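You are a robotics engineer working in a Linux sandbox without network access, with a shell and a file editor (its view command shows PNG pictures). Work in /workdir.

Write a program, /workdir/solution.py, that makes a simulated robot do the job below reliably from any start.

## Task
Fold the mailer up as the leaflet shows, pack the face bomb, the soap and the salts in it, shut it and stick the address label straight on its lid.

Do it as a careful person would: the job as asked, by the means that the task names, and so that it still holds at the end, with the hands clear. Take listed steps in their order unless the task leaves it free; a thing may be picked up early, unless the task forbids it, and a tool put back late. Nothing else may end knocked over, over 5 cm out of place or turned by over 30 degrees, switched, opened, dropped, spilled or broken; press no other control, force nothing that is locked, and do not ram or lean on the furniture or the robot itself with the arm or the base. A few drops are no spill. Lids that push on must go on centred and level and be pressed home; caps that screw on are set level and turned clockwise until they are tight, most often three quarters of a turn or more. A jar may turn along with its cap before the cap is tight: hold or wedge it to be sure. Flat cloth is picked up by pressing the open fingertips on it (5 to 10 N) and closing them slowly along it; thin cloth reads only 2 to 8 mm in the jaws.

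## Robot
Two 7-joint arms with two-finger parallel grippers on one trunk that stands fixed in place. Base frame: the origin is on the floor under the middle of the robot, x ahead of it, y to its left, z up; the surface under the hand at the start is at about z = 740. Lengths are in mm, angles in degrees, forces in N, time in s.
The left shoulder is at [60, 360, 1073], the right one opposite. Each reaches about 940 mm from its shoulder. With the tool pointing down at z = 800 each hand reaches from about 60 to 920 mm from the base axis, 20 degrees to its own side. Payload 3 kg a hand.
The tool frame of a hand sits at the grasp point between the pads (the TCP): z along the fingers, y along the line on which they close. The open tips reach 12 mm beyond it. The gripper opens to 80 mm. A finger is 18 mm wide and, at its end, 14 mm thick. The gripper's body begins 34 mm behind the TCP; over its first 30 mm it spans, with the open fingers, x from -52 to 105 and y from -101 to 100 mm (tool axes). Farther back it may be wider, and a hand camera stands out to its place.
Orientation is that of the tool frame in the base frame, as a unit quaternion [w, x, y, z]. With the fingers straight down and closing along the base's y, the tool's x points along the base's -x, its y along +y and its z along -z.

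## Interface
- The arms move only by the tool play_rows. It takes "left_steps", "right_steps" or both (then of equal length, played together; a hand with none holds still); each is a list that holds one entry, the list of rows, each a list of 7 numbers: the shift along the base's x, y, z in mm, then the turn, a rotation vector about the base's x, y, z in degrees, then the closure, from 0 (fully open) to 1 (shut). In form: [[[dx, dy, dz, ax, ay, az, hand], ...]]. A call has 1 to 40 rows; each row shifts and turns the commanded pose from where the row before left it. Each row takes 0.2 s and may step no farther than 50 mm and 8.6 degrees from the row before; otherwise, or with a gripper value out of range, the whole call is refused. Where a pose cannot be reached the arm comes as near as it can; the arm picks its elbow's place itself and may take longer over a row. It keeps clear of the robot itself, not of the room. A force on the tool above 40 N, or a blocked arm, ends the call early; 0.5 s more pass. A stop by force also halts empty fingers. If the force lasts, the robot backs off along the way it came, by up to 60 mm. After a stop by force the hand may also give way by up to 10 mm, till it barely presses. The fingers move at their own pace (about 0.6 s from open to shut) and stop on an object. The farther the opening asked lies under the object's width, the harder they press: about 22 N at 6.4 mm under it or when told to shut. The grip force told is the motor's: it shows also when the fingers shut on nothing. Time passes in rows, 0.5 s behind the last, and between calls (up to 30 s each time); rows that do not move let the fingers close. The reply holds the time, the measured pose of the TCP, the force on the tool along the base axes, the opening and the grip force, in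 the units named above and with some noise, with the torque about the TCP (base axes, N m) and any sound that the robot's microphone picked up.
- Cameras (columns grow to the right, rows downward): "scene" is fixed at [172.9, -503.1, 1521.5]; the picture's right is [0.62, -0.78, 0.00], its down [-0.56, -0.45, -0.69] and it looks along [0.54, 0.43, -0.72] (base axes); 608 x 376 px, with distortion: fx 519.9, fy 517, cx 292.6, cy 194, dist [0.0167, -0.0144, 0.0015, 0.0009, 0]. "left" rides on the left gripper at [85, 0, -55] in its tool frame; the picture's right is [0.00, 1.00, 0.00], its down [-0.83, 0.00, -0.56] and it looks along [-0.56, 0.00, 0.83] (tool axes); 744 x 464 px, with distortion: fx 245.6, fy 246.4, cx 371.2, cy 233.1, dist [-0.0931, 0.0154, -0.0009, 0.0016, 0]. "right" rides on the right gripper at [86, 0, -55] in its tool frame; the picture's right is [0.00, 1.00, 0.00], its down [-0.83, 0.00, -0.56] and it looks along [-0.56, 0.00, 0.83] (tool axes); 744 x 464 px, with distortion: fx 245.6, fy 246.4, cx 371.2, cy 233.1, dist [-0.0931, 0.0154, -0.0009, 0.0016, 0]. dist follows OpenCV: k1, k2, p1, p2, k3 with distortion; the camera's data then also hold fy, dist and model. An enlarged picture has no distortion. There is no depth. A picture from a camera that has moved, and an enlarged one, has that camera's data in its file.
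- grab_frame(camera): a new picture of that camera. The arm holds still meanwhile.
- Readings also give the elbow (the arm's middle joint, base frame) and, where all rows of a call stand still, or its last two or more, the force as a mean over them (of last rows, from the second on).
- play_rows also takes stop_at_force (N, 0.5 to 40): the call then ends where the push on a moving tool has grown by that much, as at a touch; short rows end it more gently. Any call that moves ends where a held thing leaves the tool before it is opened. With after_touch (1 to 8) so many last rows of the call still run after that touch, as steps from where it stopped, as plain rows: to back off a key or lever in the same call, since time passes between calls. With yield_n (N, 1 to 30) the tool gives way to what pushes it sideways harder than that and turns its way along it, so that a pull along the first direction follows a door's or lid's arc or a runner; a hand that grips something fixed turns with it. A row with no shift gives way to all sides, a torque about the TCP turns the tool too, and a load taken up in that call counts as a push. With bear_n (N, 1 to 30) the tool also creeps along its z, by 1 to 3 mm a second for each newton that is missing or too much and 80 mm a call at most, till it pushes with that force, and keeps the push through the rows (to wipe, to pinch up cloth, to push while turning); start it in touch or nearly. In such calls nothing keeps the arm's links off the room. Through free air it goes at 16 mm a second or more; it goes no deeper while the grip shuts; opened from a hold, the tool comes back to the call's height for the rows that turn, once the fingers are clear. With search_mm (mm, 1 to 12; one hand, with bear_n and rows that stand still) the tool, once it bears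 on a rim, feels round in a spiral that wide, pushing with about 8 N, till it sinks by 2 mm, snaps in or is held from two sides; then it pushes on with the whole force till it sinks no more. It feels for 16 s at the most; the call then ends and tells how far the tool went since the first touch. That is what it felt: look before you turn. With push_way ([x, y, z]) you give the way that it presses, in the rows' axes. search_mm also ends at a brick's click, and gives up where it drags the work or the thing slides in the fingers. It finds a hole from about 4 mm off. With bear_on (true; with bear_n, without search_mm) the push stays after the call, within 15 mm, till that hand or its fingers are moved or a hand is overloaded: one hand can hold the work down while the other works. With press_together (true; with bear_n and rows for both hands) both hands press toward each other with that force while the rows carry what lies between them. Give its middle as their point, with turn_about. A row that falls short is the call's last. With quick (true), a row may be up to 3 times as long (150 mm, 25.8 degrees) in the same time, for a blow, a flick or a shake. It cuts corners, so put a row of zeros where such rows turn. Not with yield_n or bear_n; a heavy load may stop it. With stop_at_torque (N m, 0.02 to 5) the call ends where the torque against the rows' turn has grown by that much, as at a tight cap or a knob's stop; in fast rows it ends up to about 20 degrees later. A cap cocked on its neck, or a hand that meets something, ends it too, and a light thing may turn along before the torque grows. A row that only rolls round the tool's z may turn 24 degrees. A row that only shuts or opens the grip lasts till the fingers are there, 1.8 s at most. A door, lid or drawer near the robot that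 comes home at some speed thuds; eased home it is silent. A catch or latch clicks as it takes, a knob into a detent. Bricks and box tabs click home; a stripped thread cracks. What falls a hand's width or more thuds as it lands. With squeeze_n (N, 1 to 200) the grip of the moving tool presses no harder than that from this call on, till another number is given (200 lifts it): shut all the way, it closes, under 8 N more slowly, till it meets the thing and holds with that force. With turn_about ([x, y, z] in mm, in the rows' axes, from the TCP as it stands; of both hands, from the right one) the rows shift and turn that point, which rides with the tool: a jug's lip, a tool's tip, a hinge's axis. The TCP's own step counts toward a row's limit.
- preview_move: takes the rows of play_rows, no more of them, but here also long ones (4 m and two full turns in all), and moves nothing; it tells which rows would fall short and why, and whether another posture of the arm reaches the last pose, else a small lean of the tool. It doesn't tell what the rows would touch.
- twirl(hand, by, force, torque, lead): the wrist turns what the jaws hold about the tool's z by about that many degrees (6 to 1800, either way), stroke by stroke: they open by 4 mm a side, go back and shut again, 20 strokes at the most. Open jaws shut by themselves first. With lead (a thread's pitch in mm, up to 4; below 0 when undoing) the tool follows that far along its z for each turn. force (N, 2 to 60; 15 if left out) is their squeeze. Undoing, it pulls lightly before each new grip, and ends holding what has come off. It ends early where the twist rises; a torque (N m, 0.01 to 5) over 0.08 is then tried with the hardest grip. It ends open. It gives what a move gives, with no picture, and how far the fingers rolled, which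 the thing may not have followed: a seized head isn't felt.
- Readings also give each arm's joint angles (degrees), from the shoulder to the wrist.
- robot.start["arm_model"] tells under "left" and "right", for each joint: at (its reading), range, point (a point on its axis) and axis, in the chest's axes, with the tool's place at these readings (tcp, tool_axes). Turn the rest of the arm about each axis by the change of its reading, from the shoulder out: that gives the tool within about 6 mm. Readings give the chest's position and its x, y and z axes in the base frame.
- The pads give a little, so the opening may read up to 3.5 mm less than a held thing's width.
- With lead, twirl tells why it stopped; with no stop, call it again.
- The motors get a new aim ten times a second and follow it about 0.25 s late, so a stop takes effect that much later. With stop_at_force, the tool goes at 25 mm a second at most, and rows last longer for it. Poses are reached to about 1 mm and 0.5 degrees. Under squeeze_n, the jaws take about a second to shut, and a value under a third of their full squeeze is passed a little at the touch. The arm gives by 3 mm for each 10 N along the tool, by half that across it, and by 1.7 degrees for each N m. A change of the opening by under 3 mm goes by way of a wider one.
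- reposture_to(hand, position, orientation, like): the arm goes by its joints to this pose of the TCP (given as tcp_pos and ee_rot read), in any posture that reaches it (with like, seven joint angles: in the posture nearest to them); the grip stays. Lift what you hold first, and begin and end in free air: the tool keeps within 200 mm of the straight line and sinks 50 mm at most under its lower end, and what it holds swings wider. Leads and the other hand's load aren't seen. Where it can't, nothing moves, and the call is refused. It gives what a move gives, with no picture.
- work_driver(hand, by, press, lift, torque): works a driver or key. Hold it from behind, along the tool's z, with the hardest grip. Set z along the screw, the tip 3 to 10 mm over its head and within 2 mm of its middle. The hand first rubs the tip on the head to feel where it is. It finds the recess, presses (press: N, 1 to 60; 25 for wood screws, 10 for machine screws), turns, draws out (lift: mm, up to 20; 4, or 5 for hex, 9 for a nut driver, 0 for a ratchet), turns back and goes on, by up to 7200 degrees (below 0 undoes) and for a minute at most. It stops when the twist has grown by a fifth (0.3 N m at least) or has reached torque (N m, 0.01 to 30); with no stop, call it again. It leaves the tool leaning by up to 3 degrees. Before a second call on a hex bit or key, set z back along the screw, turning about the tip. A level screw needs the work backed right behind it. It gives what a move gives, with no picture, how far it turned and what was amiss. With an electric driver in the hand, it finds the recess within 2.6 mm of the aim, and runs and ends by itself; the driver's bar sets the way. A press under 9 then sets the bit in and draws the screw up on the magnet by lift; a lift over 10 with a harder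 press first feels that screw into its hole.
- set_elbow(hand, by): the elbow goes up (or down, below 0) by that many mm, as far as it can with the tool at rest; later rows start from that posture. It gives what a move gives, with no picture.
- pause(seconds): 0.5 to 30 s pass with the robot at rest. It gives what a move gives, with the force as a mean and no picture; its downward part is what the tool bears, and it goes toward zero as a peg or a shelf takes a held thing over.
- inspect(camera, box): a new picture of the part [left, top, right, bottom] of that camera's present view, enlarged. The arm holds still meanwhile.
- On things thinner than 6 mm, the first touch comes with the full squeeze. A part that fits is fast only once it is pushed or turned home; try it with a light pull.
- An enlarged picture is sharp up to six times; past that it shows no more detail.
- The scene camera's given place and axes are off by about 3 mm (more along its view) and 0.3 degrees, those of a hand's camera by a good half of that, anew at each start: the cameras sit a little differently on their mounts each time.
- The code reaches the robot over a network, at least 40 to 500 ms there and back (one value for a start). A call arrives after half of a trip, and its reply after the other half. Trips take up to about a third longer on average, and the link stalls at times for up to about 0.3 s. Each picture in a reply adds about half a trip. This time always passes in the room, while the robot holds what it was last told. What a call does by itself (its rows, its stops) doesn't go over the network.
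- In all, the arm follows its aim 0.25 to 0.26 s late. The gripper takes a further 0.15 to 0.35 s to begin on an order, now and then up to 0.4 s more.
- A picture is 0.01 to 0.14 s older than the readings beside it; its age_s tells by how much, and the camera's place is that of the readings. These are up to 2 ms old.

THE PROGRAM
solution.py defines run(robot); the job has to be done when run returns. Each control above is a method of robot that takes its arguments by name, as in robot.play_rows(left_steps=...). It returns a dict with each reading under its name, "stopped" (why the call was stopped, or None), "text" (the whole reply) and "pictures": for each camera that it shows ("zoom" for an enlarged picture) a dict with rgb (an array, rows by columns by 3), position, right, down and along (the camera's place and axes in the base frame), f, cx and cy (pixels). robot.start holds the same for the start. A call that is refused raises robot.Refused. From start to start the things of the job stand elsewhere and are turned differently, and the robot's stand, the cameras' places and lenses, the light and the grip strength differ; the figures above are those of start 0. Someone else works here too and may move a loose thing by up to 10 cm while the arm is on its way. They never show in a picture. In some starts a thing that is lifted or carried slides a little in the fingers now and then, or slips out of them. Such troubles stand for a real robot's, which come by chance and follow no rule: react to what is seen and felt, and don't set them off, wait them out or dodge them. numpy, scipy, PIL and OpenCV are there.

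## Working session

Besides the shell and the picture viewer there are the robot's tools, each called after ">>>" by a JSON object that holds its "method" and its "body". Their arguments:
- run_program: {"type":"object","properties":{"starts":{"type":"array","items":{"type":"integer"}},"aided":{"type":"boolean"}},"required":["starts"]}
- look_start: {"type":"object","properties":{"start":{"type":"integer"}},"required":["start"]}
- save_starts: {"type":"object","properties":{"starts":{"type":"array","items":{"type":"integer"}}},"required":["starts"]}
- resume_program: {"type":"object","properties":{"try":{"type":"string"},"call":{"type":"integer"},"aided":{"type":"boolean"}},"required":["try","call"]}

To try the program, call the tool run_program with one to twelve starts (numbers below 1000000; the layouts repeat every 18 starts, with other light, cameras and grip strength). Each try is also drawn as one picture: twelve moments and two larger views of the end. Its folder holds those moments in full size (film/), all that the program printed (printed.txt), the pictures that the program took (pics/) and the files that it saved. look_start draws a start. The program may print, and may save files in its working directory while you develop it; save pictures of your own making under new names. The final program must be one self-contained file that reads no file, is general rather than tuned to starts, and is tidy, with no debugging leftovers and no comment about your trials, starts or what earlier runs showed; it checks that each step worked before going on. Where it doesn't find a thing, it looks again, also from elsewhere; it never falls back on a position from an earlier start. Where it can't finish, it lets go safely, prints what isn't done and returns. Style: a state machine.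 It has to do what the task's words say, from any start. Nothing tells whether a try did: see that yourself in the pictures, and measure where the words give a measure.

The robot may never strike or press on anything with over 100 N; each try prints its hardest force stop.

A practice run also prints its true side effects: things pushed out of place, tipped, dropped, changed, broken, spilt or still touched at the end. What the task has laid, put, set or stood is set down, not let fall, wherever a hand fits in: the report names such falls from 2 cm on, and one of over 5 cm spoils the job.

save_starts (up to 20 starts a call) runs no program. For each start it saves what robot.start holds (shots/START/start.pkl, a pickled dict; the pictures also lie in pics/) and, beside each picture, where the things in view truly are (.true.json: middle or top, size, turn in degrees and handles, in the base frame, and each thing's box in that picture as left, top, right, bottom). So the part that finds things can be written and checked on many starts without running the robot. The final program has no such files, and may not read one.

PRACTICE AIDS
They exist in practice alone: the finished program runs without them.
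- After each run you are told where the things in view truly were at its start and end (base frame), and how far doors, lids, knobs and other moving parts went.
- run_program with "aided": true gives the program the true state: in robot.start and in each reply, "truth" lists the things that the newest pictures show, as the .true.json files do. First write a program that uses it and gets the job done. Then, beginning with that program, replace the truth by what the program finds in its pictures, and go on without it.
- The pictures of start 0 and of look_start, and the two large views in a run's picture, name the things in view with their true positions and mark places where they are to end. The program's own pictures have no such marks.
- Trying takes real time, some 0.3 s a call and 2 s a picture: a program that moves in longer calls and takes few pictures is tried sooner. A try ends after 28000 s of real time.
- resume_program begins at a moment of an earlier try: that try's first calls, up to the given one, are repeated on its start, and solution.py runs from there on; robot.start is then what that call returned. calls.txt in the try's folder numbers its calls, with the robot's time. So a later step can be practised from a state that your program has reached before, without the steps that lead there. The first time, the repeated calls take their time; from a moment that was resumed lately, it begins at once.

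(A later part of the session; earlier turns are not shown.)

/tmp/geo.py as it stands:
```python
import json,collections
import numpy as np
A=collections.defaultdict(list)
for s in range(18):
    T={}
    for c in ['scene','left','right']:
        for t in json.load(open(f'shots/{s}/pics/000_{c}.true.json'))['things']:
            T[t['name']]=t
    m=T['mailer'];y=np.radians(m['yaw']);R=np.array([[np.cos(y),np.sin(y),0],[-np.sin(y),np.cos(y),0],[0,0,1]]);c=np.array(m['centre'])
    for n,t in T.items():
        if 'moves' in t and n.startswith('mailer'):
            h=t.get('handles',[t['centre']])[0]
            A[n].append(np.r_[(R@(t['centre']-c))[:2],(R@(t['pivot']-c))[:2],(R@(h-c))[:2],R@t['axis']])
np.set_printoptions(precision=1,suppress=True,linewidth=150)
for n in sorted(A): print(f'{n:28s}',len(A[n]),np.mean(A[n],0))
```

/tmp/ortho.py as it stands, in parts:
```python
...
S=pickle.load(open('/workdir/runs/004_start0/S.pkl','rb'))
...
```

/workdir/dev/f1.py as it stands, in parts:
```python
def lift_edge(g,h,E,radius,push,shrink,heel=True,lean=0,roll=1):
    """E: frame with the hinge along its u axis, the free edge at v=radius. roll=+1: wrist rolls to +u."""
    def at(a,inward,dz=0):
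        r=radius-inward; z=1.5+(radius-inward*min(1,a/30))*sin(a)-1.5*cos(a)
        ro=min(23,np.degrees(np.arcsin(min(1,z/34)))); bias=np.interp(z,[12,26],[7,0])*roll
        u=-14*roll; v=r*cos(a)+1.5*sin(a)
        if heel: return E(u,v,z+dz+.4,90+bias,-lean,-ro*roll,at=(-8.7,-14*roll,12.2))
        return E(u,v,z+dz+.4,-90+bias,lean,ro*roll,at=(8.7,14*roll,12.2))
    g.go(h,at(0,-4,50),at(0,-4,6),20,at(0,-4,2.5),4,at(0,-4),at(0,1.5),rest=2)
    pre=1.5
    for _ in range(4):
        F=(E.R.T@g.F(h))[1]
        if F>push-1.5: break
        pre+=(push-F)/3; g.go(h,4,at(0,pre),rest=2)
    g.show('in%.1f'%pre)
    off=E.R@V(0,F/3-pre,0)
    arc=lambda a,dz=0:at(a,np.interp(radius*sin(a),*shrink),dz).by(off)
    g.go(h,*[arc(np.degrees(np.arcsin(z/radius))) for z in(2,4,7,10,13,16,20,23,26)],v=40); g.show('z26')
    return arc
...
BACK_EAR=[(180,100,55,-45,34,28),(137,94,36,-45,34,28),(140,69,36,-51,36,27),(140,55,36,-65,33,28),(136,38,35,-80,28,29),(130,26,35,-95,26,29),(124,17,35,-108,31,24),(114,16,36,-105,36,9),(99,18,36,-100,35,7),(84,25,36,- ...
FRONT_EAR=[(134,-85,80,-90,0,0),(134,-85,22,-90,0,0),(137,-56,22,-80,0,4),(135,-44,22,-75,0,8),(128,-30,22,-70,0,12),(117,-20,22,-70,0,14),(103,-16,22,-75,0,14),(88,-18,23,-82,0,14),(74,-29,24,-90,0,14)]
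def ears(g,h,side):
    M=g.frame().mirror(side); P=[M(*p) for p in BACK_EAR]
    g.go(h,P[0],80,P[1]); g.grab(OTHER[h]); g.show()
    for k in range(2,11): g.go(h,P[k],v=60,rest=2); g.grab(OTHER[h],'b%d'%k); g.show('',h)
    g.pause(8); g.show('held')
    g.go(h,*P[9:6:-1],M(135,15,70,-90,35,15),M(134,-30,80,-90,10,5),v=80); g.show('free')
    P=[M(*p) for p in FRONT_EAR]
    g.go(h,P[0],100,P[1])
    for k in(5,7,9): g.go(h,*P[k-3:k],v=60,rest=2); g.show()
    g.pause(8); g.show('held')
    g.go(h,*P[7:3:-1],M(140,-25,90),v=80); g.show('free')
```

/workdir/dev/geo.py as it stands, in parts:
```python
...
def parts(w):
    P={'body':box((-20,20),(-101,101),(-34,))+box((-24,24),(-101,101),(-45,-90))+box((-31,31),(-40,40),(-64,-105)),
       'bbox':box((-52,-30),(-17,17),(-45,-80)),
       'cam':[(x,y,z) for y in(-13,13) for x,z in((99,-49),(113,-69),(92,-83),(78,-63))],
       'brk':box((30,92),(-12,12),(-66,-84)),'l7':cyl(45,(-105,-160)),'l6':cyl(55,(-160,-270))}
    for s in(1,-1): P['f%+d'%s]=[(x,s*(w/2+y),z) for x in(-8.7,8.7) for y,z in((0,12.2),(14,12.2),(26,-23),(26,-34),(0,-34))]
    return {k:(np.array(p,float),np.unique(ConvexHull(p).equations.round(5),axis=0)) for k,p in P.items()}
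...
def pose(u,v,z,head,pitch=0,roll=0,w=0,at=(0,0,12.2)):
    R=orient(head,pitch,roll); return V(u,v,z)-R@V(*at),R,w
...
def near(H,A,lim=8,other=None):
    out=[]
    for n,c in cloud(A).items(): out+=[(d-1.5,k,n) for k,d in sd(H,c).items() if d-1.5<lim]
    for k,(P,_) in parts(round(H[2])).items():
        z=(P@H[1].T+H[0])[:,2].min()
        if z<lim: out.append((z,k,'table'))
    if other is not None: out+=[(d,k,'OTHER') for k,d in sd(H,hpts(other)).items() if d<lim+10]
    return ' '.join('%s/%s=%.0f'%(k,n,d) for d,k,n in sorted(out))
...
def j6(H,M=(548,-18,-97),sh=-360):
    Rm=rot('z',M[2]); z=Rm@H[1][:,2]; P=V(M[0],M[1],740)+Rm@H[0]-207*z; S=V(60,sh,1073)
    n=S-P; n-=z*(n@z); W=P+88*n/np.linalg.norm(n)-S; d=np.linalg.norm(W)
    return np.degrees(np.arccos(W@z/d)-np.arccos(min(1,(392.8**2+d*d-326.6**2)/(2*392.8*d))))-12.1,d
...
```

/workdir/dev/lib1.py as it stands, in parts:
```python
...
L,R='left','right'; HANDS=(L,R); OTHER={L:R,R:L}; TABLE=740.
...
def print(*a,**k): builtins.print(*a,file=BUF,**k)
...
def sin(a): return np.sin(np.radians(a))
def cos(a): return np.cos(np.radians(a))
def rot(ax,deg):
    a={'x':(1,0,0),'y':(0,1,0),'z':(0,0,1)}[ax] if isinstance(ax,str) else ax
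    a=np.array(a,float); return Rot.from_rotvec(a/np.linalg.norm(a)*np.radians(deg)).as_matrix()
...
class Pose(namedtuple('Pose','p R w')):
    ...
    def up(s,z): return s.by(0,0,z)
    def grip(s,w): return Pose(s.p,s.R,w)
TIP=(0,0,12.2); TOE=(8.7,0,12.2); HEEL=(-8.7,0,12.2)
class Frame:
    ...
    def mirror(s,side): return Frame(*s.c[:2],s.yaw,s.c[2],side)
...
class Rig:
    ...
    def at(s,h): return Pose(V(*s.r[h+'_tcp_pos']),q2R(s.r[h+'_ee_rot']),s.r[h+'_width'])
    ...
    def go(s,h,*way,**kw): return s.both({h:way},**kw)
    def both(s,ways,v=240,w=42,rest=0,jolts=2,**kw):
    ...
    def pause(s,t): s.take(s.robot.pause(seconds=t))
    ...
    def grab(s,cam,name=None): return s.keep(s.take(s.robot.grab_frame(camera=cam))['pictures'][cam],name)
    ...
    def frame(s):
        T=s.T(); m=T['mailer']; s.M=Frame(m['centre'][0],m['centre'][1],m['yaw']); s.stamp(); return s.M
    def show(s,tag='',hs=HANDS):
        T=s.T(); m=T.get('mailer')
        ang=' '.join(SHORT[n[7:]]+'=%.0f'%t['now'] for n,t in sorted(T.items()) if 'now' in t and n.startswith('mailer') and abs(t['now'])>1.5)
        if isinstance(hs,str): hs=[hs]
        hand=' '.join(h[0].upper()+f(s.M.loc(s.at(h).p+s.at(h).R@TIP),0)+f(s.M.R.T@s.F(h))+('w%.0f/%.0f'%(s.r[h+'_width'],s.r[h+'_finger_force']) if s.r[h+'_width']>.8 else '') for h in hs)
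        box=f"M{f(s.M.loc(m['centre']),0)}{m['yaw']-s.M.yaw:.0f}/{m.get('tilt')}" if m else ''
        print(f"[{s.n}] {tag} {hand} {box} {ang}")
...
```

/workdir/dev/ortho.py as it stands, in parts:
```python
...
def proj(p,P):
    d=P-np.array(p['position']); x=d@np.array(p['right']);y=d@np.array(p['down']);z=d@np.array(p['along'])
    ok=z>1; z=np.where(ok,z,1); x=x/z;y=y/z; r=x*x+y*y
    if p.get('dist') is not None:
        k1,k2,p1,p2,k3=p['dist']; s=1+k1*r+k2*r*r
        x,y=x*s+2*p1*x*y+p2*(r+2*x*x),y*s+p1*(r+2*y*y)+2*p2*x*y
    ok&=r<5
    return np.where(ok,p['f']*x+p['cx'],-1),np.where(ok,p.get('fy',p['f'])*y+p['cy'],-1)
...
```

View /workdir/pics/m.png

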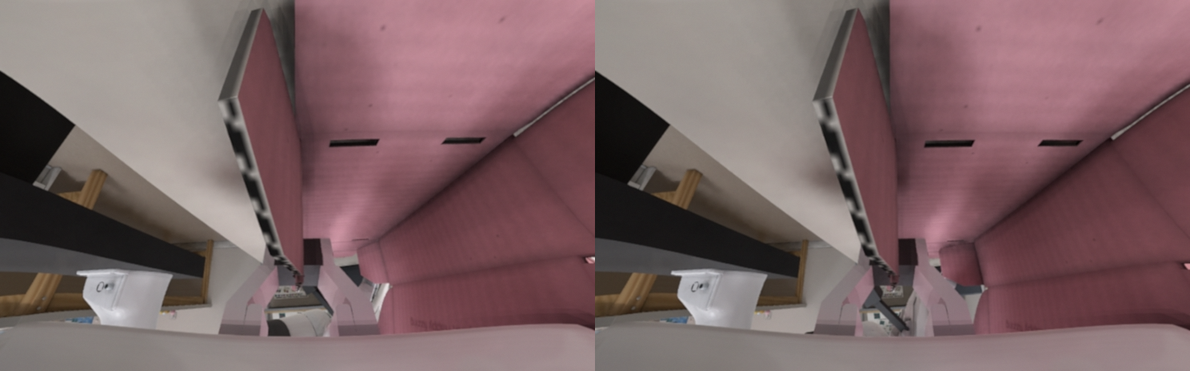

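```bash
cd /workdir/dev; cat > t.py <<'E'
from tch import *
HL=pose(-55,-56.5,38,180,26,4,w=3)
W=[(180,100,55,-45,34,28),(138,102,36,-42,34,28),(140,74,36,-51,35,27),(140,60,36,-63,32,26),(137,44,36,-78,28,24),(129,32,37,-90,28,15),(116,25,38,-95,30,8),(99,23,38,-95,30,8),(82,31,37,-98,30,9),(71,47,36,-100,30,9)]
for e,B,w in zip((0,0,10,25,45,65,85,110,135,160),(67,67,75,75,75,75,72,68,65,62),W):
    print(e,'j6=%.0f'%j6(pose(*w))[0],near(pose(*w),dict(front=88,back=B,lid=6,beR=e,feR=-10),12,HL))
for B,l,w in[(82,13,(150,0,140,-90,30,0)),(82,13,(70,10,140,-90,30,0)),(67,5,(70,97,140,-90,30,0)),(67,5,(95,0,80,-95,33,0)),(92,5,(95,14,47,-95,33,0))]:
    print('j6=%.0f'%j6(pose(*w))[0],near(pose(*w),dict(front=88,back=B,lid=l,beR=90,feR=90),12,HL))
E
python3 t.py
```

```text
0 j6=17 
0 j6=17 f+1/beR=9 body/wingR=9
10 j6=2 f+1/beR=-3 bbox/wingR=8 f-1/beR=10
25 j6=-11 f+1/beR=-5 bbox/wingR=3 f-1/beR=9
45 j6=-22 f+1/beR=-4 f-1/beR=9 bbox/wingR=9
65 j6=-26 f+1/beR=-3 f-1/beR=11
85 j6=-20 f+1/beR=-2
110 j6=-19 f+1/beR=2 f-1/beR=11
135 j6=-16 f+1/beR=1 f-1/beR=7 brk/front=12 body/OTHER=19
160 j6=-13 cam/front=1 f+1/beR=2 brk/front=3 f-1/beR=5 f+1/back=11 f-1/back=12
j6=-5 
j6=3 
j6=6 f-1/lid=-0 f+1/lid=-0 f-1/wingR=1 f+1/flap=7 f-1/flap=7
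j6=-7 body/OTHER=22
j6=-10 f-1/beR=-1 f+1/beR=-1 f+1/feR=9 f-1/feR=9 bbox/lid=11 bbox/wingR=11 body/OTHER=20
```

```bash
cd /workdir/dev; python3 - <<'E'
import re
s=open('f1.py').read()
s=re.sub(r"BACK_EAR=.*","BACK_EAR=[(185,100,55,-42,34,28),(138,102,36,-42,34,28),(140,76,36,-50,35,28),(141,61,36,-60,33,29),(138,45,36,-78,28,24),(130,33,37,-90,28,14),(116,25,38,-95,30,8),(98,23,38,-95,30,8),(82,31,37,-98,28,9),(71,45,36,-100,25,9)]",s)
a=s.index("def ears(")
s=s[:a]+'''def ears(g,h,side):
    M=g.frame().mirror(side); P=[M(*p) for p in BACK_EAR]
    g.go(h,M(230,0,140,-80,25),M(70,5,140,-90,30),80,M(70,97,140,-90,30),240,M(70,10,130,-90,30),M(200,20,100,-60,30,20),P[0],80,P[1]); g.grab(OTHER[h]); g.show()
    for k in(5,8,10): g.go(h,*P[max(2,k-3):k],v=60,rest=2); g.show('',h)
    g.pause(8); g.show('held',h)
    g.go(h,*P[8:5:-1],M(135,15,72,-90,30,10),M(134,-30,80,-90,10,5),v=80); g.show('free',h)
    P=[M(*p) for p in FRONT_EAR]
    g.go(h,P[0],100,P[1],60,*P[2:])
    g.pause(8); g.show('held',h)
    g.go(h,*P[7:3:-1],M(135,-25,85),v=80); g.grab(h); g.show('free',h)
    g.go(h,M(95,0,80,-95,33),30,M(95,14,48,-95,33),rest=5); g.show('stood',h)
    g.go(h,M(95,0,80,-95,33),M(150,-25,100)); g.grab(h,'e'); g.show()
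def side_wall(g,h,side):
    M=g.frame().mirror(side); E=Frame(*M.P(98.2,-4,0)[:2],M.yaw-90*side)
    g.go(h,M(235,-10,90,-20))
    arc=lift_edge(g,h,E,121,4.5,([0,20,60],[1.5,2,1]),roll=side)
    g.grab(h); g.show()
    def on(a,r,head,pitch,roll,at,w=0): return M(98.2+r*cos(a)+1.5*sin(a),-4,1.5+r*sin(a)-1.5*cos(a),head,pitch,roll,w,at)
    g.go(h,arc(18),on(22,117,0,12,-20,HEEL),on(28,113,0,25,-12,HEEL),on(38,108,0,30,0,HEEL),v=60); g.show('a38')
    g.go(h,on(46,106,-30,26,15,(-8.7,7,12.2)),on(54,105,-60,15,24,(-8.7,14,12.2)),on(60,105,-90,0,26,(0,14,12.2)),v=60); g.show('a60')
    W=60; BACK=(0,W/2+14,12.2)
    g.go(h,g.aim[h].grip(W)); g.grab(h,'s0'); g.show('open')
    g.go(h,on(82,105,-90,0,20,BACK,W),on(92,105,-90,0,16,BACK,W),v=60); g.show('a90')
    g.go(h,*[M(u,-4,z,-90,0,ro,W,BACK) for u,z,ro in((78,102,12),(60,91,6),(50,77,0))],v=60); g.grab(h,'s1'); g.show('p70')
    g.go(h,M(93,-4,60,w=W),M(93,-4,45,w=W),v=40); g.show('p115')
    g.go(h,M(94,-4,22,-90,4,w=W),v=40); g.grab(h,'s2'); g.show('p140')
    for w in(44,30,20,14,8,0): g.go(h,M(94.8,-4,22,-90,4,w=w),rest=2); g.show('w%d'%w)
    g.grab(h,'s3')
    g.go(h,M(94.8,-4,22,-90,4,w=40),rest=2); g.show('open')
    g.go(h,M(94.8,-15,100,-90,10,w=40),v=80); g.grab(h,'s4'); g.show('free')
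'''
s=s.replace("g.go(h,at(0,-4,50),at(0,-4,6),20,at(0,-4,2.5),4,at(0,-4),","g.go(h,at(0,-5,50),at(0,-5,6),20,at(0,-5,2.5),4,at(0,-5),")
open('f1.py','w').write(s)
E
./mk lib1.py f1.py m.py @32:51; echo 'def main(g): ears(g,R,1); side_wall(g,R,1)' > m.py; ./mk lib1.py f1.py m.py @32:51
```

```text
032_start17 51 146.6
032_start17 51 146.6
```

>>> {"method": "resume_program", "body": {"try": "032_start17", "call": 51, "aided": true}}

```text
start 17: the program ran to its end; ended at 232 s after 39 calls; force stops 0; side effects: order box front is still touched; picture: runs/034_start17/film.png
truly, at the start (base frame, mm): mailer middle [548.0, -18.0, 741.0], turned -97.0 degrees; face bomb middle [472.0, 265.0, 756.0], turned -139.0 degrees; mailer inside top [552.0, -18.0, 743.0], turned -97.0 degrees; soap middle [556.0, 278.0, 754.0], turned -81.0 degrees; salts middle [640.0, 292.0, 755.0], turned -81.0 degrees; address label middle [600.0, -459.0, 815.0], turned -70.0 degrees; mailer right wall top middle [530.0, -177.0, 741.0], turned to 0.0 degrees (shut 90.0, open 0.0); mailer right inner wall middle [526.0, -208.0, 741.0], turned to 0.0 degrees (shut 90.0, open 0.0); mailer right outer wall middle [533.0, -144.0, 741.0], turned to -0.0 degrees (shut 90.0, open 0.0); mailer right front ear middle [453.0, -126.0, 741.0], turned to -0.0 degrees (shut 90.0, open 0.0); mailer right back ear middle [616.0, -145.0, 741.0], turned to 0.0 degrees (shut 90.0, open 0.0); mailer right lid wing middle [700.0, -144.0, 741.0], turned to 0.0 degrees (shut 90.0, open 0.0); mailer front wall middle [466.0, -8.0, 741.0], turned to 0.0 degrees (shut 90.0, open 0.0); mailer back wall middle [631.0, -27.0, 741.0], turned to -0.0 degrees (shut 90.0, open 0.0); order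 pan middle [556.0, 278.0, 745.0], turned -81.0 degrees; mailer lid middle [712.0, -37.0, 741.0], turned to -0.0 degrees (shut 90.0, open 0.0)
truly, at the end (base frame, mm): mailer middle [545.0, -17.0, 742.0], turned -93.0 degrees; mailer inside top [549.0, -18.0, 743.0], turned -93.0 degrees; address label middle [600.0, -459.0, 815.0], turned -70.0 degrees; mailer right inner wall middle [538.0, -129.0, 808.0], turned to 66.2 degrees (shut 90.0, open 0.0); mailer left front ear middle [492.0, 104.0, 769.0], turned to -11.2 degrees (shut 90.0, open 0.0); mailer front wall middle [489.0, -14.0, 770.0], turned to 86.4 degrees (shut 90.0, open 0.0); mailer right wall top middle [537.0, -153.0, 790.0], turned to 31.2 degrees (shut 90.0, open 0.0); mailer right front ear middle [507.0, -109.0, 771.0], turned to 92.3 degrees (shut 90.0, open 0.0); mailer right lid wing middle [609.0, -117.0, 851.0], turned to 65.2 degrees (shut 90.0, open 0.0); mailer right outer wall middle [538.0, -134.0, 764.0], turned to 50.9 degrees (shut 90.0, open 0.0); mailer right back ear middle [582.0, -118.0, 776.0], turned to 82.6 degrees (shut 90.0, open 0.0); mailer left outer wall middle [552.0, 110.0, 742.0], turned to 0.4 degrees (shut 90.0, open 0.0); mailer left wall top middle [554.0, 142.0, 742.0], turned to -0.1 degrees (shut 90.0, open 0.0); mailer left back ear middle [617.0, 97.0, 767.0], turned to -0.6 degrees (shut 90.0, open 0.0); mailer back wall middle [610.0, -21.0, 768.0], turned to 66.5 degrees (shut 90.0, open 0.0); mailer lid middle [633.0, -23.0, 846.0], turned to 10.6 degrees (shut 90.0, open 0.0)
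truly, parts that move: mailer right wall top turns from 90 (shut) to 0 (open) degrees: 0 at the start, 0 to 54.7 on the way, 31.2 at the end; mailer right inner wall turns from 90 (shut) to 0 (open) degrees: 0 at the start, 0 to 114.5 on the way, 66.2 at the end; mailer right outer wall turns from 90 (shut) to 0 (open) degrees: -0 at the start, -0 to 90.6 on the way, 50.9 at the end; mailer right front ear turns from 90 (shut) to 0 (open) degrees: -0 at the start, -11.3 to 156.4 on the way, 92.3 at the end; mailer right back ear turns from 90 (shut) to 0 (open) degrees: 0 at the start, -0.7 to 143.9 on the way, 82.6 at the end; mailer right lid wing turns from 90 (shut) to 0 (open) degrees: 0 at the start, 0 to 111.6 on the way, 65.2 at the end; mailer front wall turns from 90 (shut) to 0 (open) degrees: 0 at the start, 0 to 88.2 on the way, 86.4 at the end; mailer back wall turns from 90 (shut) to 0 (open) degrees: -0 at the start, -0 to 81.8 on the way, 66.5 at the end
```

```bash
cd /workdir; ./last 2 0.7 e s0 s1 s2 s3 s4
```

```text
/workdir/runs/034_start17
[53]  L(-55,-56,39)(1.6,-0.2,5.7)w3/41 R(138,101,37)(0.5,-0.3,-0.4) M(0,-1,2)0/0 F=86 feL=-11
[54]  R(138,44,37)(2.2,0.7,-0.3) M(-1,-0,3)0/2 F=88 feL=-11 beR=35 feR=-11
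[55]  R(98,22,40)(2.3,-0.7,1.0) M(-3,3,1)1/0 B=74 F=86 feL=-11 beR=100 feR=-11 wgR=82
[56]  R(71,43,37)(1.9,-0.6,-0.8) M(-3,3,2)1/0 B=60 F=86 feL=-11 lid=11 beR=142 feR=-11 wgR=110
[57] held R(71,43,37)(1.9,-0.5,0.1) M(-3,2,2)1/0 B=59 F=86 feL=-11 lid=10 beR=144 feR=-11 wgR=112
[58] free R(134,-31,81)(-0.2,-0.1,-0.5) M(0,0,2)0/0 F=86 feL=-11 beR=85 feR=-11 wgR=65
[60] held R(74,-31,26)(0.2,0.7,0.1) M(0,0,2)-1/0 B=67 F=87 feL=-11 beR=85 feR=156
[62] free R(134,-26,88)(0.7,-0.6,-0.3) M(0,0,2)0/0 B=67 F=86 feL=-11 beR=85 feR=92 wgR=65
[63] stood R(95,11,50)(-0.2,0.1,-0.0) M(0,0,2)0/0 B=67 F=86 feL=-11 lid=10 beR=85 feR=92 wgR=65
[65]  L(-55,-56,39)(-0.5,-0.6,4.4)w3/41 R(150,-26,102)(0.2,-0.8,-0.3) M(0,0,2)0/0 B=67 F=86 feL=-11 beR=85 feR=92 wgR=65
[68] in2.3 L(-56,-56,39)(-1.3,-0.5,6.3)w3/41 R(228,-4,2)(3.1,0.8,0.7) M(-1,-0,1)0/0 B=67 F=86 feL=-11 beR=85 feR=92
[69] z26 L(-57,-56,39)(-3.2,-0.4,5.0)w3/41 R(223,-5,23)(5.0,0.9,1.4) M(-2,-0,1)-1/0 B=67 F=87 feL=-11 beR=85 feR=92 iR=6 oR=6 tR=6
[70]  L(-57,-56,39)(-3.2,-0.4,5.0)w3/41 R(223,-5,23)(5.0,0.9,1.4) M(-2,-0,2)-1/0 B=67 F=87 feL=-11 lid=10 beR=85 feR=92 iR=6 oR=6 tR=6
[71] a38 L(-56,-56,39)(-2.8,-1.7,6.5)w3/41 R(193,-6,65)(1.8,0.6,0.1) M(-1,-0,2)0/1 B=67 F=88 feL=-11 beR=85 feR=92 iR=14 wgR=65 oR=20 tR=25
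[72] a60 L(-56,-55,39)(-1.1,0.4,6.7)w3/42 R(165,-6,88)(1.4,-2.3,-1.0) M(-2,2,2)1/0 B=68 F=86 feL=-11 beR=85 feR=92 iR=8 wgR=65 oR=47 tR=18
[74] open L(-56,-55,39)(-0.9,-0.1,5.9)w3/41 R(164,-6,88)(0.8,-0.4,-0.2)w60/0 M(-2,1,2)0/0 F=86 feL=-11 beR=85 feR=92 iR=8 wgR=65 oR=64 tR=18
[75] a90 L(-56,-56,39)(0.0,-0.1,5.1)w3/41 R(138,-6,97)(1.5,0.3,0.3)w60/0 M(-1,1,2)0/0 F=86 feL=-11 beR=85 feR=92 iR=7 wgR=87 oR=81 tR=17
[77] p70 L(-56,-56,39)(-1.0,-0.7,6.8)w3/41 R(94,-6,81)(1.5,0.4,0.9)w60/0 M(-1,1,2)0/0 B=65 F=86 feL=-11 lid=10 beR=97 feR=93 iR=14 wgR=66 oR=90 tR=55
[78] p115 L(-56,-56,39)(-0.9,1.2,6.2)w3/41 R(93,-6,49)(-0.3,0.2,3.3)w60/0 M(-1,1,1)0/0 B=65 F=86 feL=-11 lid=10 beR=96 feR=92 iR=68 wgR=65 oR=90 tR=51
[80] p140 L(-55,-56,39)(0.4,0.6,5.2)w3/41 R(92,-5,28)(-3.8,0.3,9.0)w61/2 M(0,0,1)0/0 B=65 F=86 feL=-11 lid=10 beR=89 feR=92 iR=98 wgR=65 oR=89 tR=43
[81] w44 L(-51,-57,39)(7.3,0.2,6.5)w3/40 R(90,-7,27)(-9.4,-1.4,7.2)w45/5 M(4,-1,1)-1/0 B=65 F=86 feL=-11 lid=10 beR=89 feR=92 iR=105 wgR=65 oR=89 tR=38
[82] w30 L(-50,-57,39)(9.8,0.8,6.1)w3/42 R(89,-7,27)(-11.3,-2.2,7.2)w33/23 M(6,-2,1)-1/0 B=65 F=86 feL=-11 lid=10 beR=89 feR=92 iR=110 wgR=65 oR=89 tR=35
[83] w20 L(-50,-57,39)(10.9,0.7,6.0)w3/40 R(91,-6,27)(-9.7,-2.3,8.2)w28/34 M(5,-2,1)-1/0 B=66 F=86 feL=-11 lid=10 beR=89 feR=92 iR=114 wgR=65 oR=90 tR=35
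[84] w14 L(-50,-57,39)(10.4,0.5,5.7)w3/41 R(91,-6,27)(-6.9,-1.7,8.5)w27/37 M(5,-1,1)-1/0 B=66 F=86 feL=-11 lid=10 beR=89 feR=92 iR=114 wgR=65 oR=90 tR=37
[85] w8 L(-50,-57,39)(10.1,1.2,6.0)w3/41 R(91,-6,27)(-6.2,-1.9,8.5)w27/36 M(5,-1,1)-1/0 B=66 F=86 feL=-11 lid=10 beR=89 feR=92 iR=114 wgR=65 oR=90 tR=38
[86] w0 L(-50,-57,39)(9.9,0.9,5.7)w3/41 R(91,-6,27)(-6.2,-1.6,8.6)w27/36 M(5,-1,1)-1/0 B=66 F=86 feL=-11 lid=10 beR=89 feR=92 iR=113 wgR=65 oR=90 tR=38
[88] open L(-53,-57,39)(4.2,-0.6,6.6)w3/41 R(87,-5,30)(-3.3,0.0,3.1)w40/2 M(3,-1,1)-1/0 B=66 F=86 feL=-11 lid=11 beR=89 feR=92 iR=106 wgR=65 oR=89 tR=35
[90] free L(-54,-56,39)(2.6,0.2,5.9)w3/41 R(95,-16,102)(0.1,-0.5,-0.4)w40/0 M(0,0,2)0/0 B=66 F=86 feL=-11 lid=11 beR=83 feR=92 iR=66 wgR=65 oR=51 tR=31
```

View /workdir/pics/m.png

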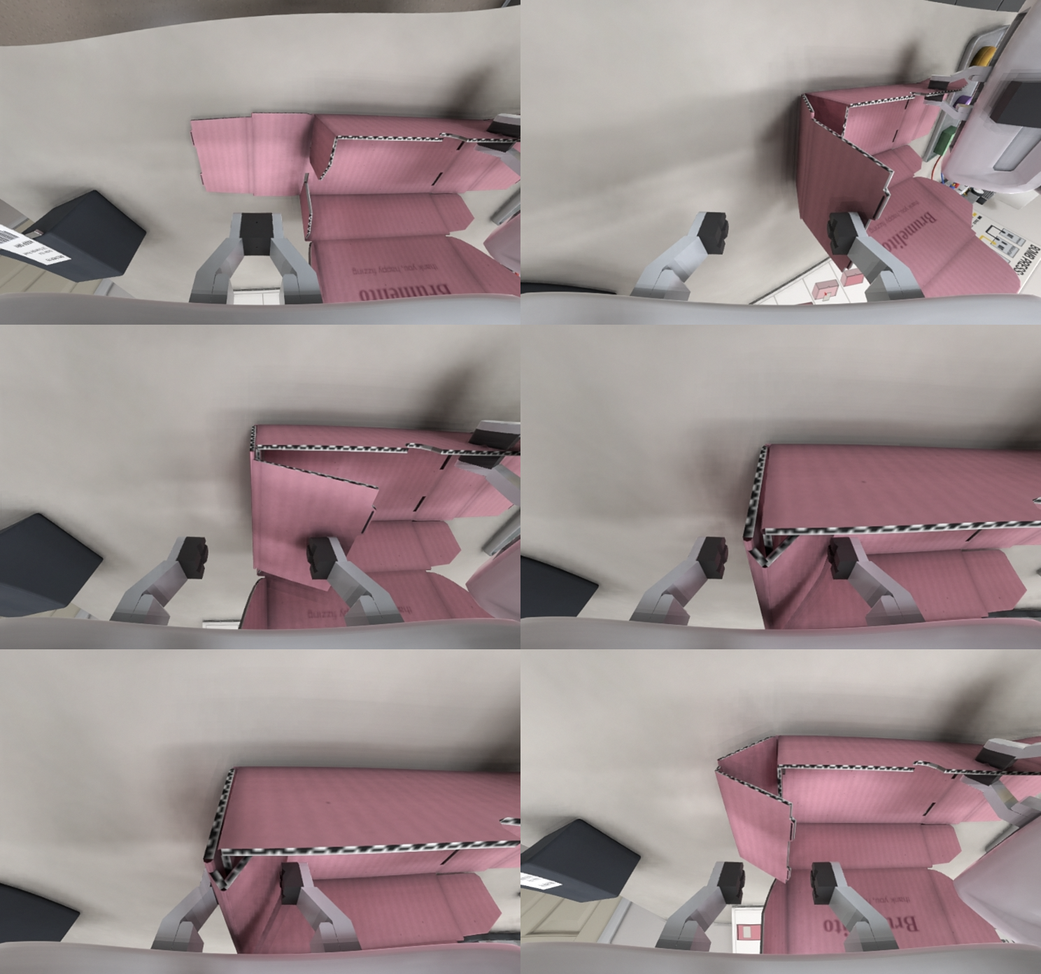

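```bash
cd /workdir/dev
cat > ov.py <<'E'
"""ov.py run name [scale]: overlay hands (and blank) on a saved picture"""
import sys,glob,pickle,cv2,numpy as np,geo
from ortho import proj
from scipy.spatial.transform import Rotation as Rot
def q2R(q): return Rot.from_quat([q[1],q[2],q[3],q[0]]).as_matrix()
d=glob.glob('/workdir/runs/%03d_*'%int(sys.argv[1]))[0]; p=pickle.load(open(d+'/S.pkl','rb'))['S'][sys.argv[2]]; k=float(sys.argv[3]) if len(sys.argv)>3 else 1.5
im=cv2.resize(p['rgb'][...,::-1],None,fx=k,fy=k,interpolation=cv2.INTER_CUBIC); e=p['last']
for h in('left','right'):
    for n,(P,_) in geo.parts(round(e[h+'_width'])).items():
        u,v=proj(p,P@q2R(e[h+'_ee_rot']).T+e[h+'_tcp_pos'])
        if (u!=-1).all(): cv2.polylines(im,[cv2.convexHull((np.c_[u+.5,v+.5]*k).astype(np.int32))],True,(0,200,0))
if len(sys.argv)>4: a,b,c,e=[int(int(x)*k) for x in sys.argv[4:8]]; im=im[b:e,a:c]
cv2.imwrite('/workdir/pics/m.png',im)
E
python3 ov.py 32 e0 2.6 400 180 744 464
```

```text
(no output)
```

View /workdir/pics/m.png

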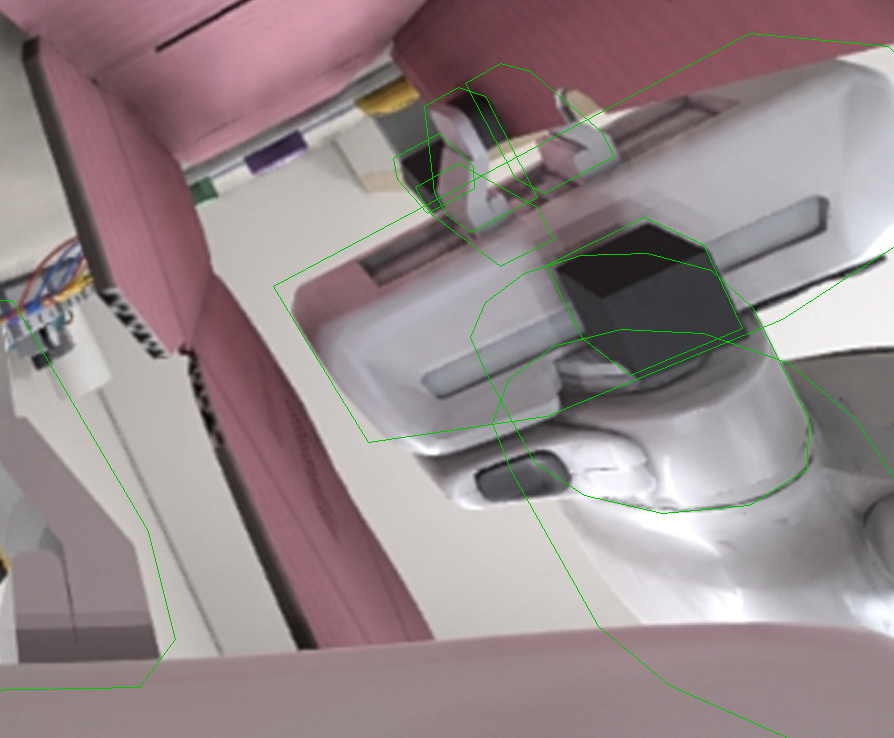

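```bash
cd /workdir/dev; sed -i "s/'brk':box/'stub':box((-60,-15),(15,75),(-112,-145)),'brk':box/" geo.py; cat > t.py <<'E'
from tch import *
HL=pose(-55,-56.5,38,180,26,4,w=3)
W=[(138,102,36,-42,34,28),(141,74,36,-50,35,29),(141,56,36,-62,31,31),(137,38,36,-75,22,32),(130,24,36,-85,20,31),(122,20,37,-97,28,14),(110,20,38,-97,31,8),(96,21,38,-97,31,8),(80,28,37,-98,29,9),(68,40,36,-100,26,9)]
for e,w in zip((0,10,25,50,70,82,97,115,140,160),W):
    print(e,'j6=%.0f'%j6(pose(*w))[0],[near(pose(*w),dict(front=88,back=B,lid=11,beR=e,feR=-10),10,HL) for B in((72,82) if e<120 else (66,75))])
E
python3 t.py
```

```text
0 j6=17 ['body/wingR=3', 'body/wingR=-5']
10 j6=5 ['f+1/beR=-4 bbox/wingR=9 f-1/beR=10', 'f+1/beR=1']
25 j6=-4 ['f+1/beR=-7 f-1/beR=5 bbox/wingR=6', 'f+1/beR=-2 f-1/beR=8']
50 j6=-8 ['f+1/beR=-1 f-1/beR=9 bbox/wingR=9', 'f+1/beR=1 bbox/wingR=8 f-1/beR=9']
70 j6=-17 ['f+1/beR=4', 'bbox/wingR=4 f+1/beR=5']
82 j6=-25 ['f+1/beR=4', 'f+1/beR=3']
97 j6=-20 ['f+1/beR=3', 'f+1/beR=2']
115 j6=-19 ['f+1/beR=3', 'f+1/beR=1 f-1/beR=9']
140 j6=-15 ['f+1/beR=4 f-1/beR=9 body/OTHER=17', 'f+1/beR=1 f-1/beR=7 body/OTHER=17']
160 j6=-10 ['f+1/beR=3 f-1/beR=6 cam/front=9', 'f+1/beR=-0 f-1/beR=3 bbox/lid=7 bbox/wingR=8 cam/front=9 f+1/back=9 f-1/back=9']
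```

```bash
cd /workdir/dev; python3 - <<'E'
import re
s=open('f1.py').read()
s=re.sub(r"BACK_EAR=.*","BACK_EAR=[(185,100,55,-42,34,28),(138,100,36,-42,34,28),(141,74,36,-50,35,29),(141,56,36,-62,31,31),(138,38,36,-75,25,32),(131,24,36,-85,23,31),(123,18,37,-97,28,14),(109,19,38,-97,31,8),(95,20,38,-97,31,8),(79,27,37,-98,29,9),(68,40,36,-100,26,9)]",s)
s=s.replace("for k in(5,8,10): g.go(h,*P[max(2,k-3):k],v=60,rest=2); g.show('',h)","for k in(5,8,11): g.go(h,*P[k-3:k],v=60,rest=2); g.grab(OTHER[h]); g.show('',h)").replace("*P[8:5:-1]","*P[9:6:-1]")
s=s.replace("g.go(h,M(95,0,80,-95,33),30,M(95,14,48,-95,33),rest=5); g.show('stood',h)","g.go(h,M(97,30,80,-95,30),40,M(97,32,62,-95,30),15,M(97,26,55,-95,31),M(96,18,49,-95,33),M(96,14,45,-95,33),rest=2); g.show('stood',h); g.pause(10)")
s=s.replace("g.go(h,M(95,0,80,-95,33),M(150","g.go(h,30,M(96,14,62,-95,33),240,M(95,0,80,-95,33),M(150")
open('f1.py','w').write(s)
E
./mk lib1.py f1.py m.py @32:51
```

```text
032_start17 51 146.6
```

>>> {"method": "resume_program", "body": {"try": "032_start17", "call": 51, "aided": true}}

```text
start 17: the program ran to its end; ended at 244 s after 43 calls; force stops 0; side effects: order box front is still touched; picture: runs/035_start17/film.png
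truly, at the start (base frame, mm): mailer middle [548.0, -18.0, 741.0], turned -97.0 degrees; face bomb middle [472.0, 265.0, 756.0], turned -139.0 degrees; mailer inside top [552.0, -18.0, 743.0], turned -97.0 degrees; soap middle [556.0, 278.0, 754.0], turned -81.0 degrees; salts middle [640.0, 292.0, 755.0], turned -81.0 degrees; address label middle [600.0, -459.0, 815.0], turned -70.0 degrees; mailer right wall top middle [530.0, -177.0, 741.0], turned to 0.0 degrees (shut 90.0, open 0.0); mailer right inner wall middle [526.0, -208.0, 741.0], turned to 0.0 degrees (shut 90.0, open 0.0); mailer right outer wall middle [533.0, -144.0, 741.0], turned to -0.0 degrees (shut 90.0, open 0.0); mailer right front ear middle [453.0, -126.0, 741.0], turned to -0.0 degrees (shut 90.0, open 0.0); mailer right back ear middle [616.0, -145.0, 741.0], turned to 0.0 degrees (shut 90.0, open 0.0); mailer right lid wing middle [700.0, -144.0, 741.0], turned to 0.0 degrees (shut 90.0, open 0.0); mailer front wall middle [466.0, -8.0, 741.0], turned to 0.0 degrees (shut 90.0, open 0.0); mailer back wall middle [631.0, -27.0, 741.0], turned to -0.0 degrees (shut 90.0, open 0.0); order pan middle [556.0, 278.0, 745.0], turned -81.0 degrees; mailer lid middle [712.0, -37.0, 741.0], turned to -0.0 degrees (shut 90.0, open 0.0)
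truly, at the end (base frame, mm): mailer middle [545.0, -17.0, 742.0], turned -93.0 degrees; mailer inside top [549.0, -17.0, 743.0], turned -93.0 degrees; address label middle [600.0, -459.0, 815.0], turned -70.0 degrees; mailer left front ear middle [491.0, 104.0, 769.0], turned to -11.2 degrees (shut 90.0, open 0.0); mailer front wall middle [489.0, -14.0, 770.0], turned to 86.5 degrees (shut 90.0, open 0.0); mailer right lid wing middle [600.0, -129.0, 852.0], turned to -0.4 degrees (shut 90.0, open 0.0); mailer right front ear middle [507.0, -110.0, 771.0], turned to 89.8 degrees (shut 90.0, open 0.0); mailer right back ear middle [574.0, -114.0, 773.0], turned to 89.9 degrees (shut 90.0, open 0.0); mailer left outer wall middle [552.0, 110.0, 742.0], turned to 0.6 degrees (shut 90.0, open 0.0); mailer right outer wall middle [537.0, -144.0, 742.0], turned to 0.1 degrees (shut 90.0, open 0.0); mailer lid middle [606.0, -21.0, 851.0], turned to 10.9 degrees (shut 90.0, open 0.0); mailer left wall top middle [554.0, 142.0, 742.0], turned to -0.1 degrees (shut 90.0, open 0.0); mailer right wall top middle [535.0, -177.0, 742.0], turned to 1.0 degrees (shut 90.0, open 0.0); mailer left back ear middle [610.0, 98.0, 769.0], turned to -0.6 degrees (shut 90.0, open 0.0); mailer back wall middle [603.0, -21.0, 770.0], turned to 81.0 degrees (shut 90.0, open 0.0); mailer left lid wing middle [612.0, 87.0, 852.0], turned to -0.0 degrees (shut 90.0, open 0.0)
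truly, parts that move: mailer right wall top turns from 90 (shut) to 0 (open) degrees: 0 at the start, 0 to 1.1 on the way, 1 at the end; mailer right inner wall turns from 90 (shut) to 0 (open) degrees: 0 at the start, 0 to 1.2 on the way, 1.1 at the end; mailer right outer wall turns from 90 (shut) to 0 (open) degrees: -0 at the start, -0 to 0.1 on the way, 0.1 at the end; mailer right front ear turns from 90 (shut) to 0 (open) degrees: -0 at the start, -11.3 to 156.2 on the way, 89.8 at the end; mailer right back ear turns from 90 (shut) to 0 (open) degrees: 0 at the start, -0.7 to 152.8 on the way, 89.9 at the end; mailer right lid wing turns from 90 (shut) to 0 (open) degrees: 0 at the start, -0.5 to 0 on the way, -0.4 at the end; mailer front wall turns from 90 (shut) to 0 (open) degrees: 0 at the start, 0 to 88.1 on the way, 86.5 at the end; mailer back wall turns from 90 (shut) to 0 (open) degrees: -0 at the start, -0 to 89.9 on the way, 81 at the end
```

```bash
cd /workdir; ./last 2 0.7 s1 s2 s3 s4 | sed 's/ feL=-11//; s/L(-5[^ ]* //'
```

```text
/workdir/runs/035_start17
[53]  R(138,99,36)(0.3,-0.3,-0.4) M(0,-1,2)0/0 F=86
[55]  R(138,37,37)(0.1,0.7,0.3) M(0,-1,3)-1/1 F=88 beR=40 feR=-11
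[57]  R(109,17,38)(1.1,0.0,0.4) M(-1,1,2)0/0 B=81 F=86 beR=90 feR=-11
[59]  R(69,37,38)(0.5,-0.1,-0.2) M(-1,1,2)0/0 B=72 F=86 lid=11 beR=153 feR=-11
[60] held R(69,37,38)(0.3,-0.4,0.3) M(-1,-0,2)0/0 B=70 F=86 lid=11 beR=152 feR=-11
[61] free R(135,-32,81)(-0.3,0.1,-0.2) M(0,0,2)0/0 F=86 beR=90 feR=-11
[63] held R(74,-31,24)(0.3,0.6,0.1) M(0,-1,2)-1/0 B=70 F=87 beR=90 feR=156
[65] free R(134,-27,86)(0.8,-1.1,-0.3) M(0,0,2)0/0 B=70 F=86 beR=90 feR=92
[66] stood R(95,11,47)(0.2,-0.4,0.9) M(0,0,1)0/0 B=90 F=86 lid=11 beR=91 feR=92
[69]  R(150,-27,102)(0.2,0.2,-0.4) M(0,0,2)0/0 B=82 F=86 beR=90 feR=92
[72] in2.1 R(228,-4,1)(4.3,0.4,2.0) M(-1,-0,2)0/0 B=82 F=87 lid=11 beR=90 feR=92
[73] z26 R(223,-5,21)(-0.3,-1.2,-0.3) M(0,0,2)0/0 B=81 F=86 lid=11 beR=90 feR=92
[74]  R(223,-5,21)(-0.3,-1.2,-0.3) M(0,0,2)0/0 B=81 F=86 lid=11 beR=90 feR=92
[75] a38 R(192,-7,64)(-0.5,-0.4,0.6) M(0,0,2)0/0 B=81 F=86 beR=90 feR=92
[76] a60 R(165,-6,87)(0.0,-0.6,-0.2) M(0,0,2)0/0 B=81 F=86 beR=90 feR=92
[78] open R(164,-6,87)(0.0,0.1,-0.1)w60/0 M(0,0,2)0/0 F=86 beR=90 feR=92
[79] a90 R(138,-7,95)(0.4,0.5,0.0)w60/0 M(0,0,2)0/0 F=87 beR=90 feR=92
[81] p70 R(94,-7,79)(0.2,0.4,0.1)w60/0 M(0,0,2)0/0 B=81 F=86 lid=11 beR=90 feR=92
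[82] p115 R(94,-7,46)(-0.0,0.1,0.0)w60/0 M(0,0,2)0/0 B=81 F=86 lid=11 beR=90 feR=92
[84] p140 R(94,-6,22)(-0.1,0.5,-0.2)w60/0 M(0,0,2)0/0 B=81 F=86 lid=11 beR=90 feR=92
[85] w44 R(95,-6,22)(-0.0,0.2,-0.1)w44/0 M(0,0,2)0/0 B=81 F=86 lid=11 beR=90 feR=92
[86] w30 R(96,-6,22)(0.2,-0.1,0.1)w30/0 M(0,0,2)0/0 B=81 F=86 lid=11 beR=90 feR=92
[87] w20 R(95,-6,22)(0.1,-0.1,-0.2)w21/0 M(0,0,2)0/0 B=81 F=86 lid=11 beR=90 feR=92
[88] w14 R(95,-6,22)(-0.1,-0.0,-0.1)w15/0 M(0,0,2)0/0 B=81 F=86 lid=11 beR=90 feR=92
[89] w8 R(95,-6,22)(0.2,-0.1,0.1)w9/0 M(0,0,2)0/0 B=81 F=86 lid=11 beR=90 feR=92
[90] w0 R(95,-6,22)(-0.3,-0.1,-0.0)w2/41 M(0,0,2)0/0 B=81 F=86 lid=11 beR=90 feR=90
[92] open R(95,-6,22)(-0.2,0.1,-0.0)w39/0 M(0,0,2)0/0 B=81 F=86 lid=11 beR=90 feR=90
[94] free R(96,-16,101)(0.2,-0.2,1.2)w39/0 M(0,0,2)0/0 B=81 F=86 lid=11 beR=90 feR=90
```

```bash
cd /workdir/dev
python3 - <<'E'
s=open('lib1.py').read()
s=s.replace("    def grip(s,w)","""    def turned(s,about,axis,deg): Q=rot(axis,deg); return Pose(about+Q@(s.p-about),Q@s.R,s.w)
    def grip(s,w)""")
open('lib1.py','w').write(s)
s=open('f1.py').read()
a=s.index("def side_wall("); b=s.index("    W=60;")
s=s[:a]+'''def side_wall(g,h,side):
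    M=g.frame().mirror(side); o=OTHER[h]; hold=g.aim[o]
    def on(a,r,head,pitch,roll,at,w=0): return M(98.2+r*cos(a)+1.5*sin(a),-4,1.5+r*sin(a)-1.5*cos(a),head,pitch,roll,w,at)
    g.both({h:[M(245,-10,90,-20),M(240,-4,15,0,26,at=HEEL)],o:[15,hold.turned(M.P(-110,0,0),M.R[:,1],-7*side)]}); g.grab(h,'s'); g.show('tilt')
    g.go(h,60,M(210,-4,15,0,26,at=HEEL),rest=2); g.show('under')
    g.both({o:[8,hold],h:[10,M(208,-4,25,0,30,at=HEEL)]},rest=2); g.show('down')
    g.go(h,on(22,110,0,32,0,HEEL),on(30,108,0,32,0,HEEL),on(38,106,0,30,0,HEEL),v=60); g.show('a38')
    g.go(h,on(46,106,-30,26,15,(-8.7,7,12.2)),on(54,105,-60,15,24,(-8.7,14,12.2)),on(60,105,-90,0,26,(0,14,12.2)),v=60); g.show('a60')
'''+s[b:]
open('f1.py','w').write(s)
E
echo 'def main(g): side_wall(g,R,1)' > m.py; ./mk lib1.py f1.py m.py @35:68
```

```text
035_start17 68 206.2
```

>>> {"method": "resume_program", "body": {"try": "035_start17", "call": 68, "aided": true}}

```text
start 17: the program ran to its end; ended at 240 s after 24 calls; force stops 0; side effects: order box front is still touched; picture: runs/036_start17/film.png
truly, at the start (base frame, mm): mailer middle [548.0, -18.0, 741.0], turned -97.0 degrees; face bomb middle [472.0, 265.0, 756.0], turned -139.0 degrees; mailer inside top [552.0, -18.0, 743.0], turned -97.0 degrees; soap middle [556.0, 278.0, 754.0], turned -81.0 degrees; salts middle [640.0, 292.0, 755.0], turned -81.0 degrees; address label middle [600.0, -459.0, 815.0], turned -70.0 degrees; mailer right wall top middle [530.0, -177.0, 741.0], turned to 0.0 degrees (shut 90.0, open 0.0); mailer right inner wall middle [526.0, -208.0, 741.0], turned to 0.0 degrees (shut 90.0, open 0.0); mailer right outer wall middle [533.0, -144.0, 741.0], turned to -0.0 degrees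 (shut 90.0, open 0.0); mailer right front ear middle [453.0, -126.0, 741.0], turned to -0.0 degrees (shut 90.0, open 0.0); mailer right back ear middle [616.0, -145.0, 741.0], turned to 0.0 degrees (shut 90.0, open 0.0); mailer right lid wing middle [700.0, -144.0, 741.0], turned to 0.0 degrees (shut 90.0, open 0.0); mailer front wall middle [466.0, -8.0, 741.0], turned to 0.0 degrees (shut 90.0, open 0.0); mailer back wall middle [631.0, -27.0, 741.0], turned to -0.0 degrees (shut 90.0, open 0.0); order pan middle [556.0, 278.0, 745.0], turned -81.0 degrees; mailer lid middle [712.0, -37.0, 741.0], turned to -0.0 degrees (shut 90.0, open 0.0)
truly, at the end (base frame, mm): mailer middle [546.0, -17.0, 742.0], turned -94.0 degrees; mailer inside top [550.0, -18.0, 743.0], turned -94.0 degrees; address label middle [600.0, -459.0, 815.0], turned -70.0 degrees; mailer right inner wall middle [539.0, -125.0, 806.0], turned to 63.5 degrees (shut 90.0, open 0.0); mailer left front ear middle [493.0, 104.0, 769.0], turned to -11.2 degrees (shut 90.0, open 0.0); mailer front wall middle [490.0, -14.0, 770.0], turned to 86.1 degrees (shut 90.0, open 0.0); mailer right wall top middle [538.0, -152.0, 791.0], turned to 40.6 degrees (shut 90.0, open 0.0); mailer right lid wing middle [599.0, -129.0, 852.0], turned to -0.4 degrees (shut 90.0, open 0.0); mailer right front ear middle [508.0, -110.0, 771.0], turned to 89.4 degrees (shut 90.0, open 0.0); mailer right outer wall middle [539.0, -134.0, 764.0], turned to 51.4 degrees (shut 90.0, open 0.0); mailer right back ear middle [575.0, -116.0, 772.0], turned to 86.5 degrees (shut 90.0, open 0.0); mailer left outer wall middle [554.0, 110.0, 742.0], turned to 0.8 degrees (shut 90.0, open 0.0); mailer lid middle [606.0, -21.0,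 851.0], turned to 10.9 degrees (shut 90.0, open 0.0); mailer left wall top middle [556.0, 142.0, 742.0], turned to 1.2 degrees (shut 90.0, open 0.0); mailer left back ear middle [612.0, 97.0, 769.0], turned to -0.6 degrees (shut 90.0, open 0.0); mailer back wall middle [604.0, -21.0, 770.0], turned to 81.6 degrees (shut 90.0, open 0.0)
truly, parts that move: mailer right wall top turns from 90 (shut) to 0 (open) degrees: 0 at the start, 0 to 72.3 on the way, 40.6 at the end; mailer right inner wall turns from 90 (shut) to 0 (open) degrees: 0 at the start, 0 to 111.5 on the way, 63.5 at the end; mailer right outer wall turns from 90 (shut) to 0 (open) degrees: -0 at the start, -0 to 90.6 on the way, 51.4 at the end; mailer right front ear turns from 90 (shut) to 0 (open) degrees: -0 at the start, -11.3 to 156.2 on the way, 89.4 at the end; mailer right back ear turns from 90 (shut) to 0 (open) degrees: 0 at the start, -0.7 to 152.8 on the way, 86.5 at the end; mailer right lid wing turns from 90 (shut) to 0 (open) degrees: 0 at the start, -0.5 to 0 on the way, -0.4 at the end; mailer front wall turns from 90 (shut) to 0 (open) degrees: 0 at the start, 0 to 88.1 on the way, 86.1 at the end; mailer back wall turns from 90 (shut) to 0 (open) degrees: -0 at the start, -0 to 89.9 on the way, 81.6 at the end
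```

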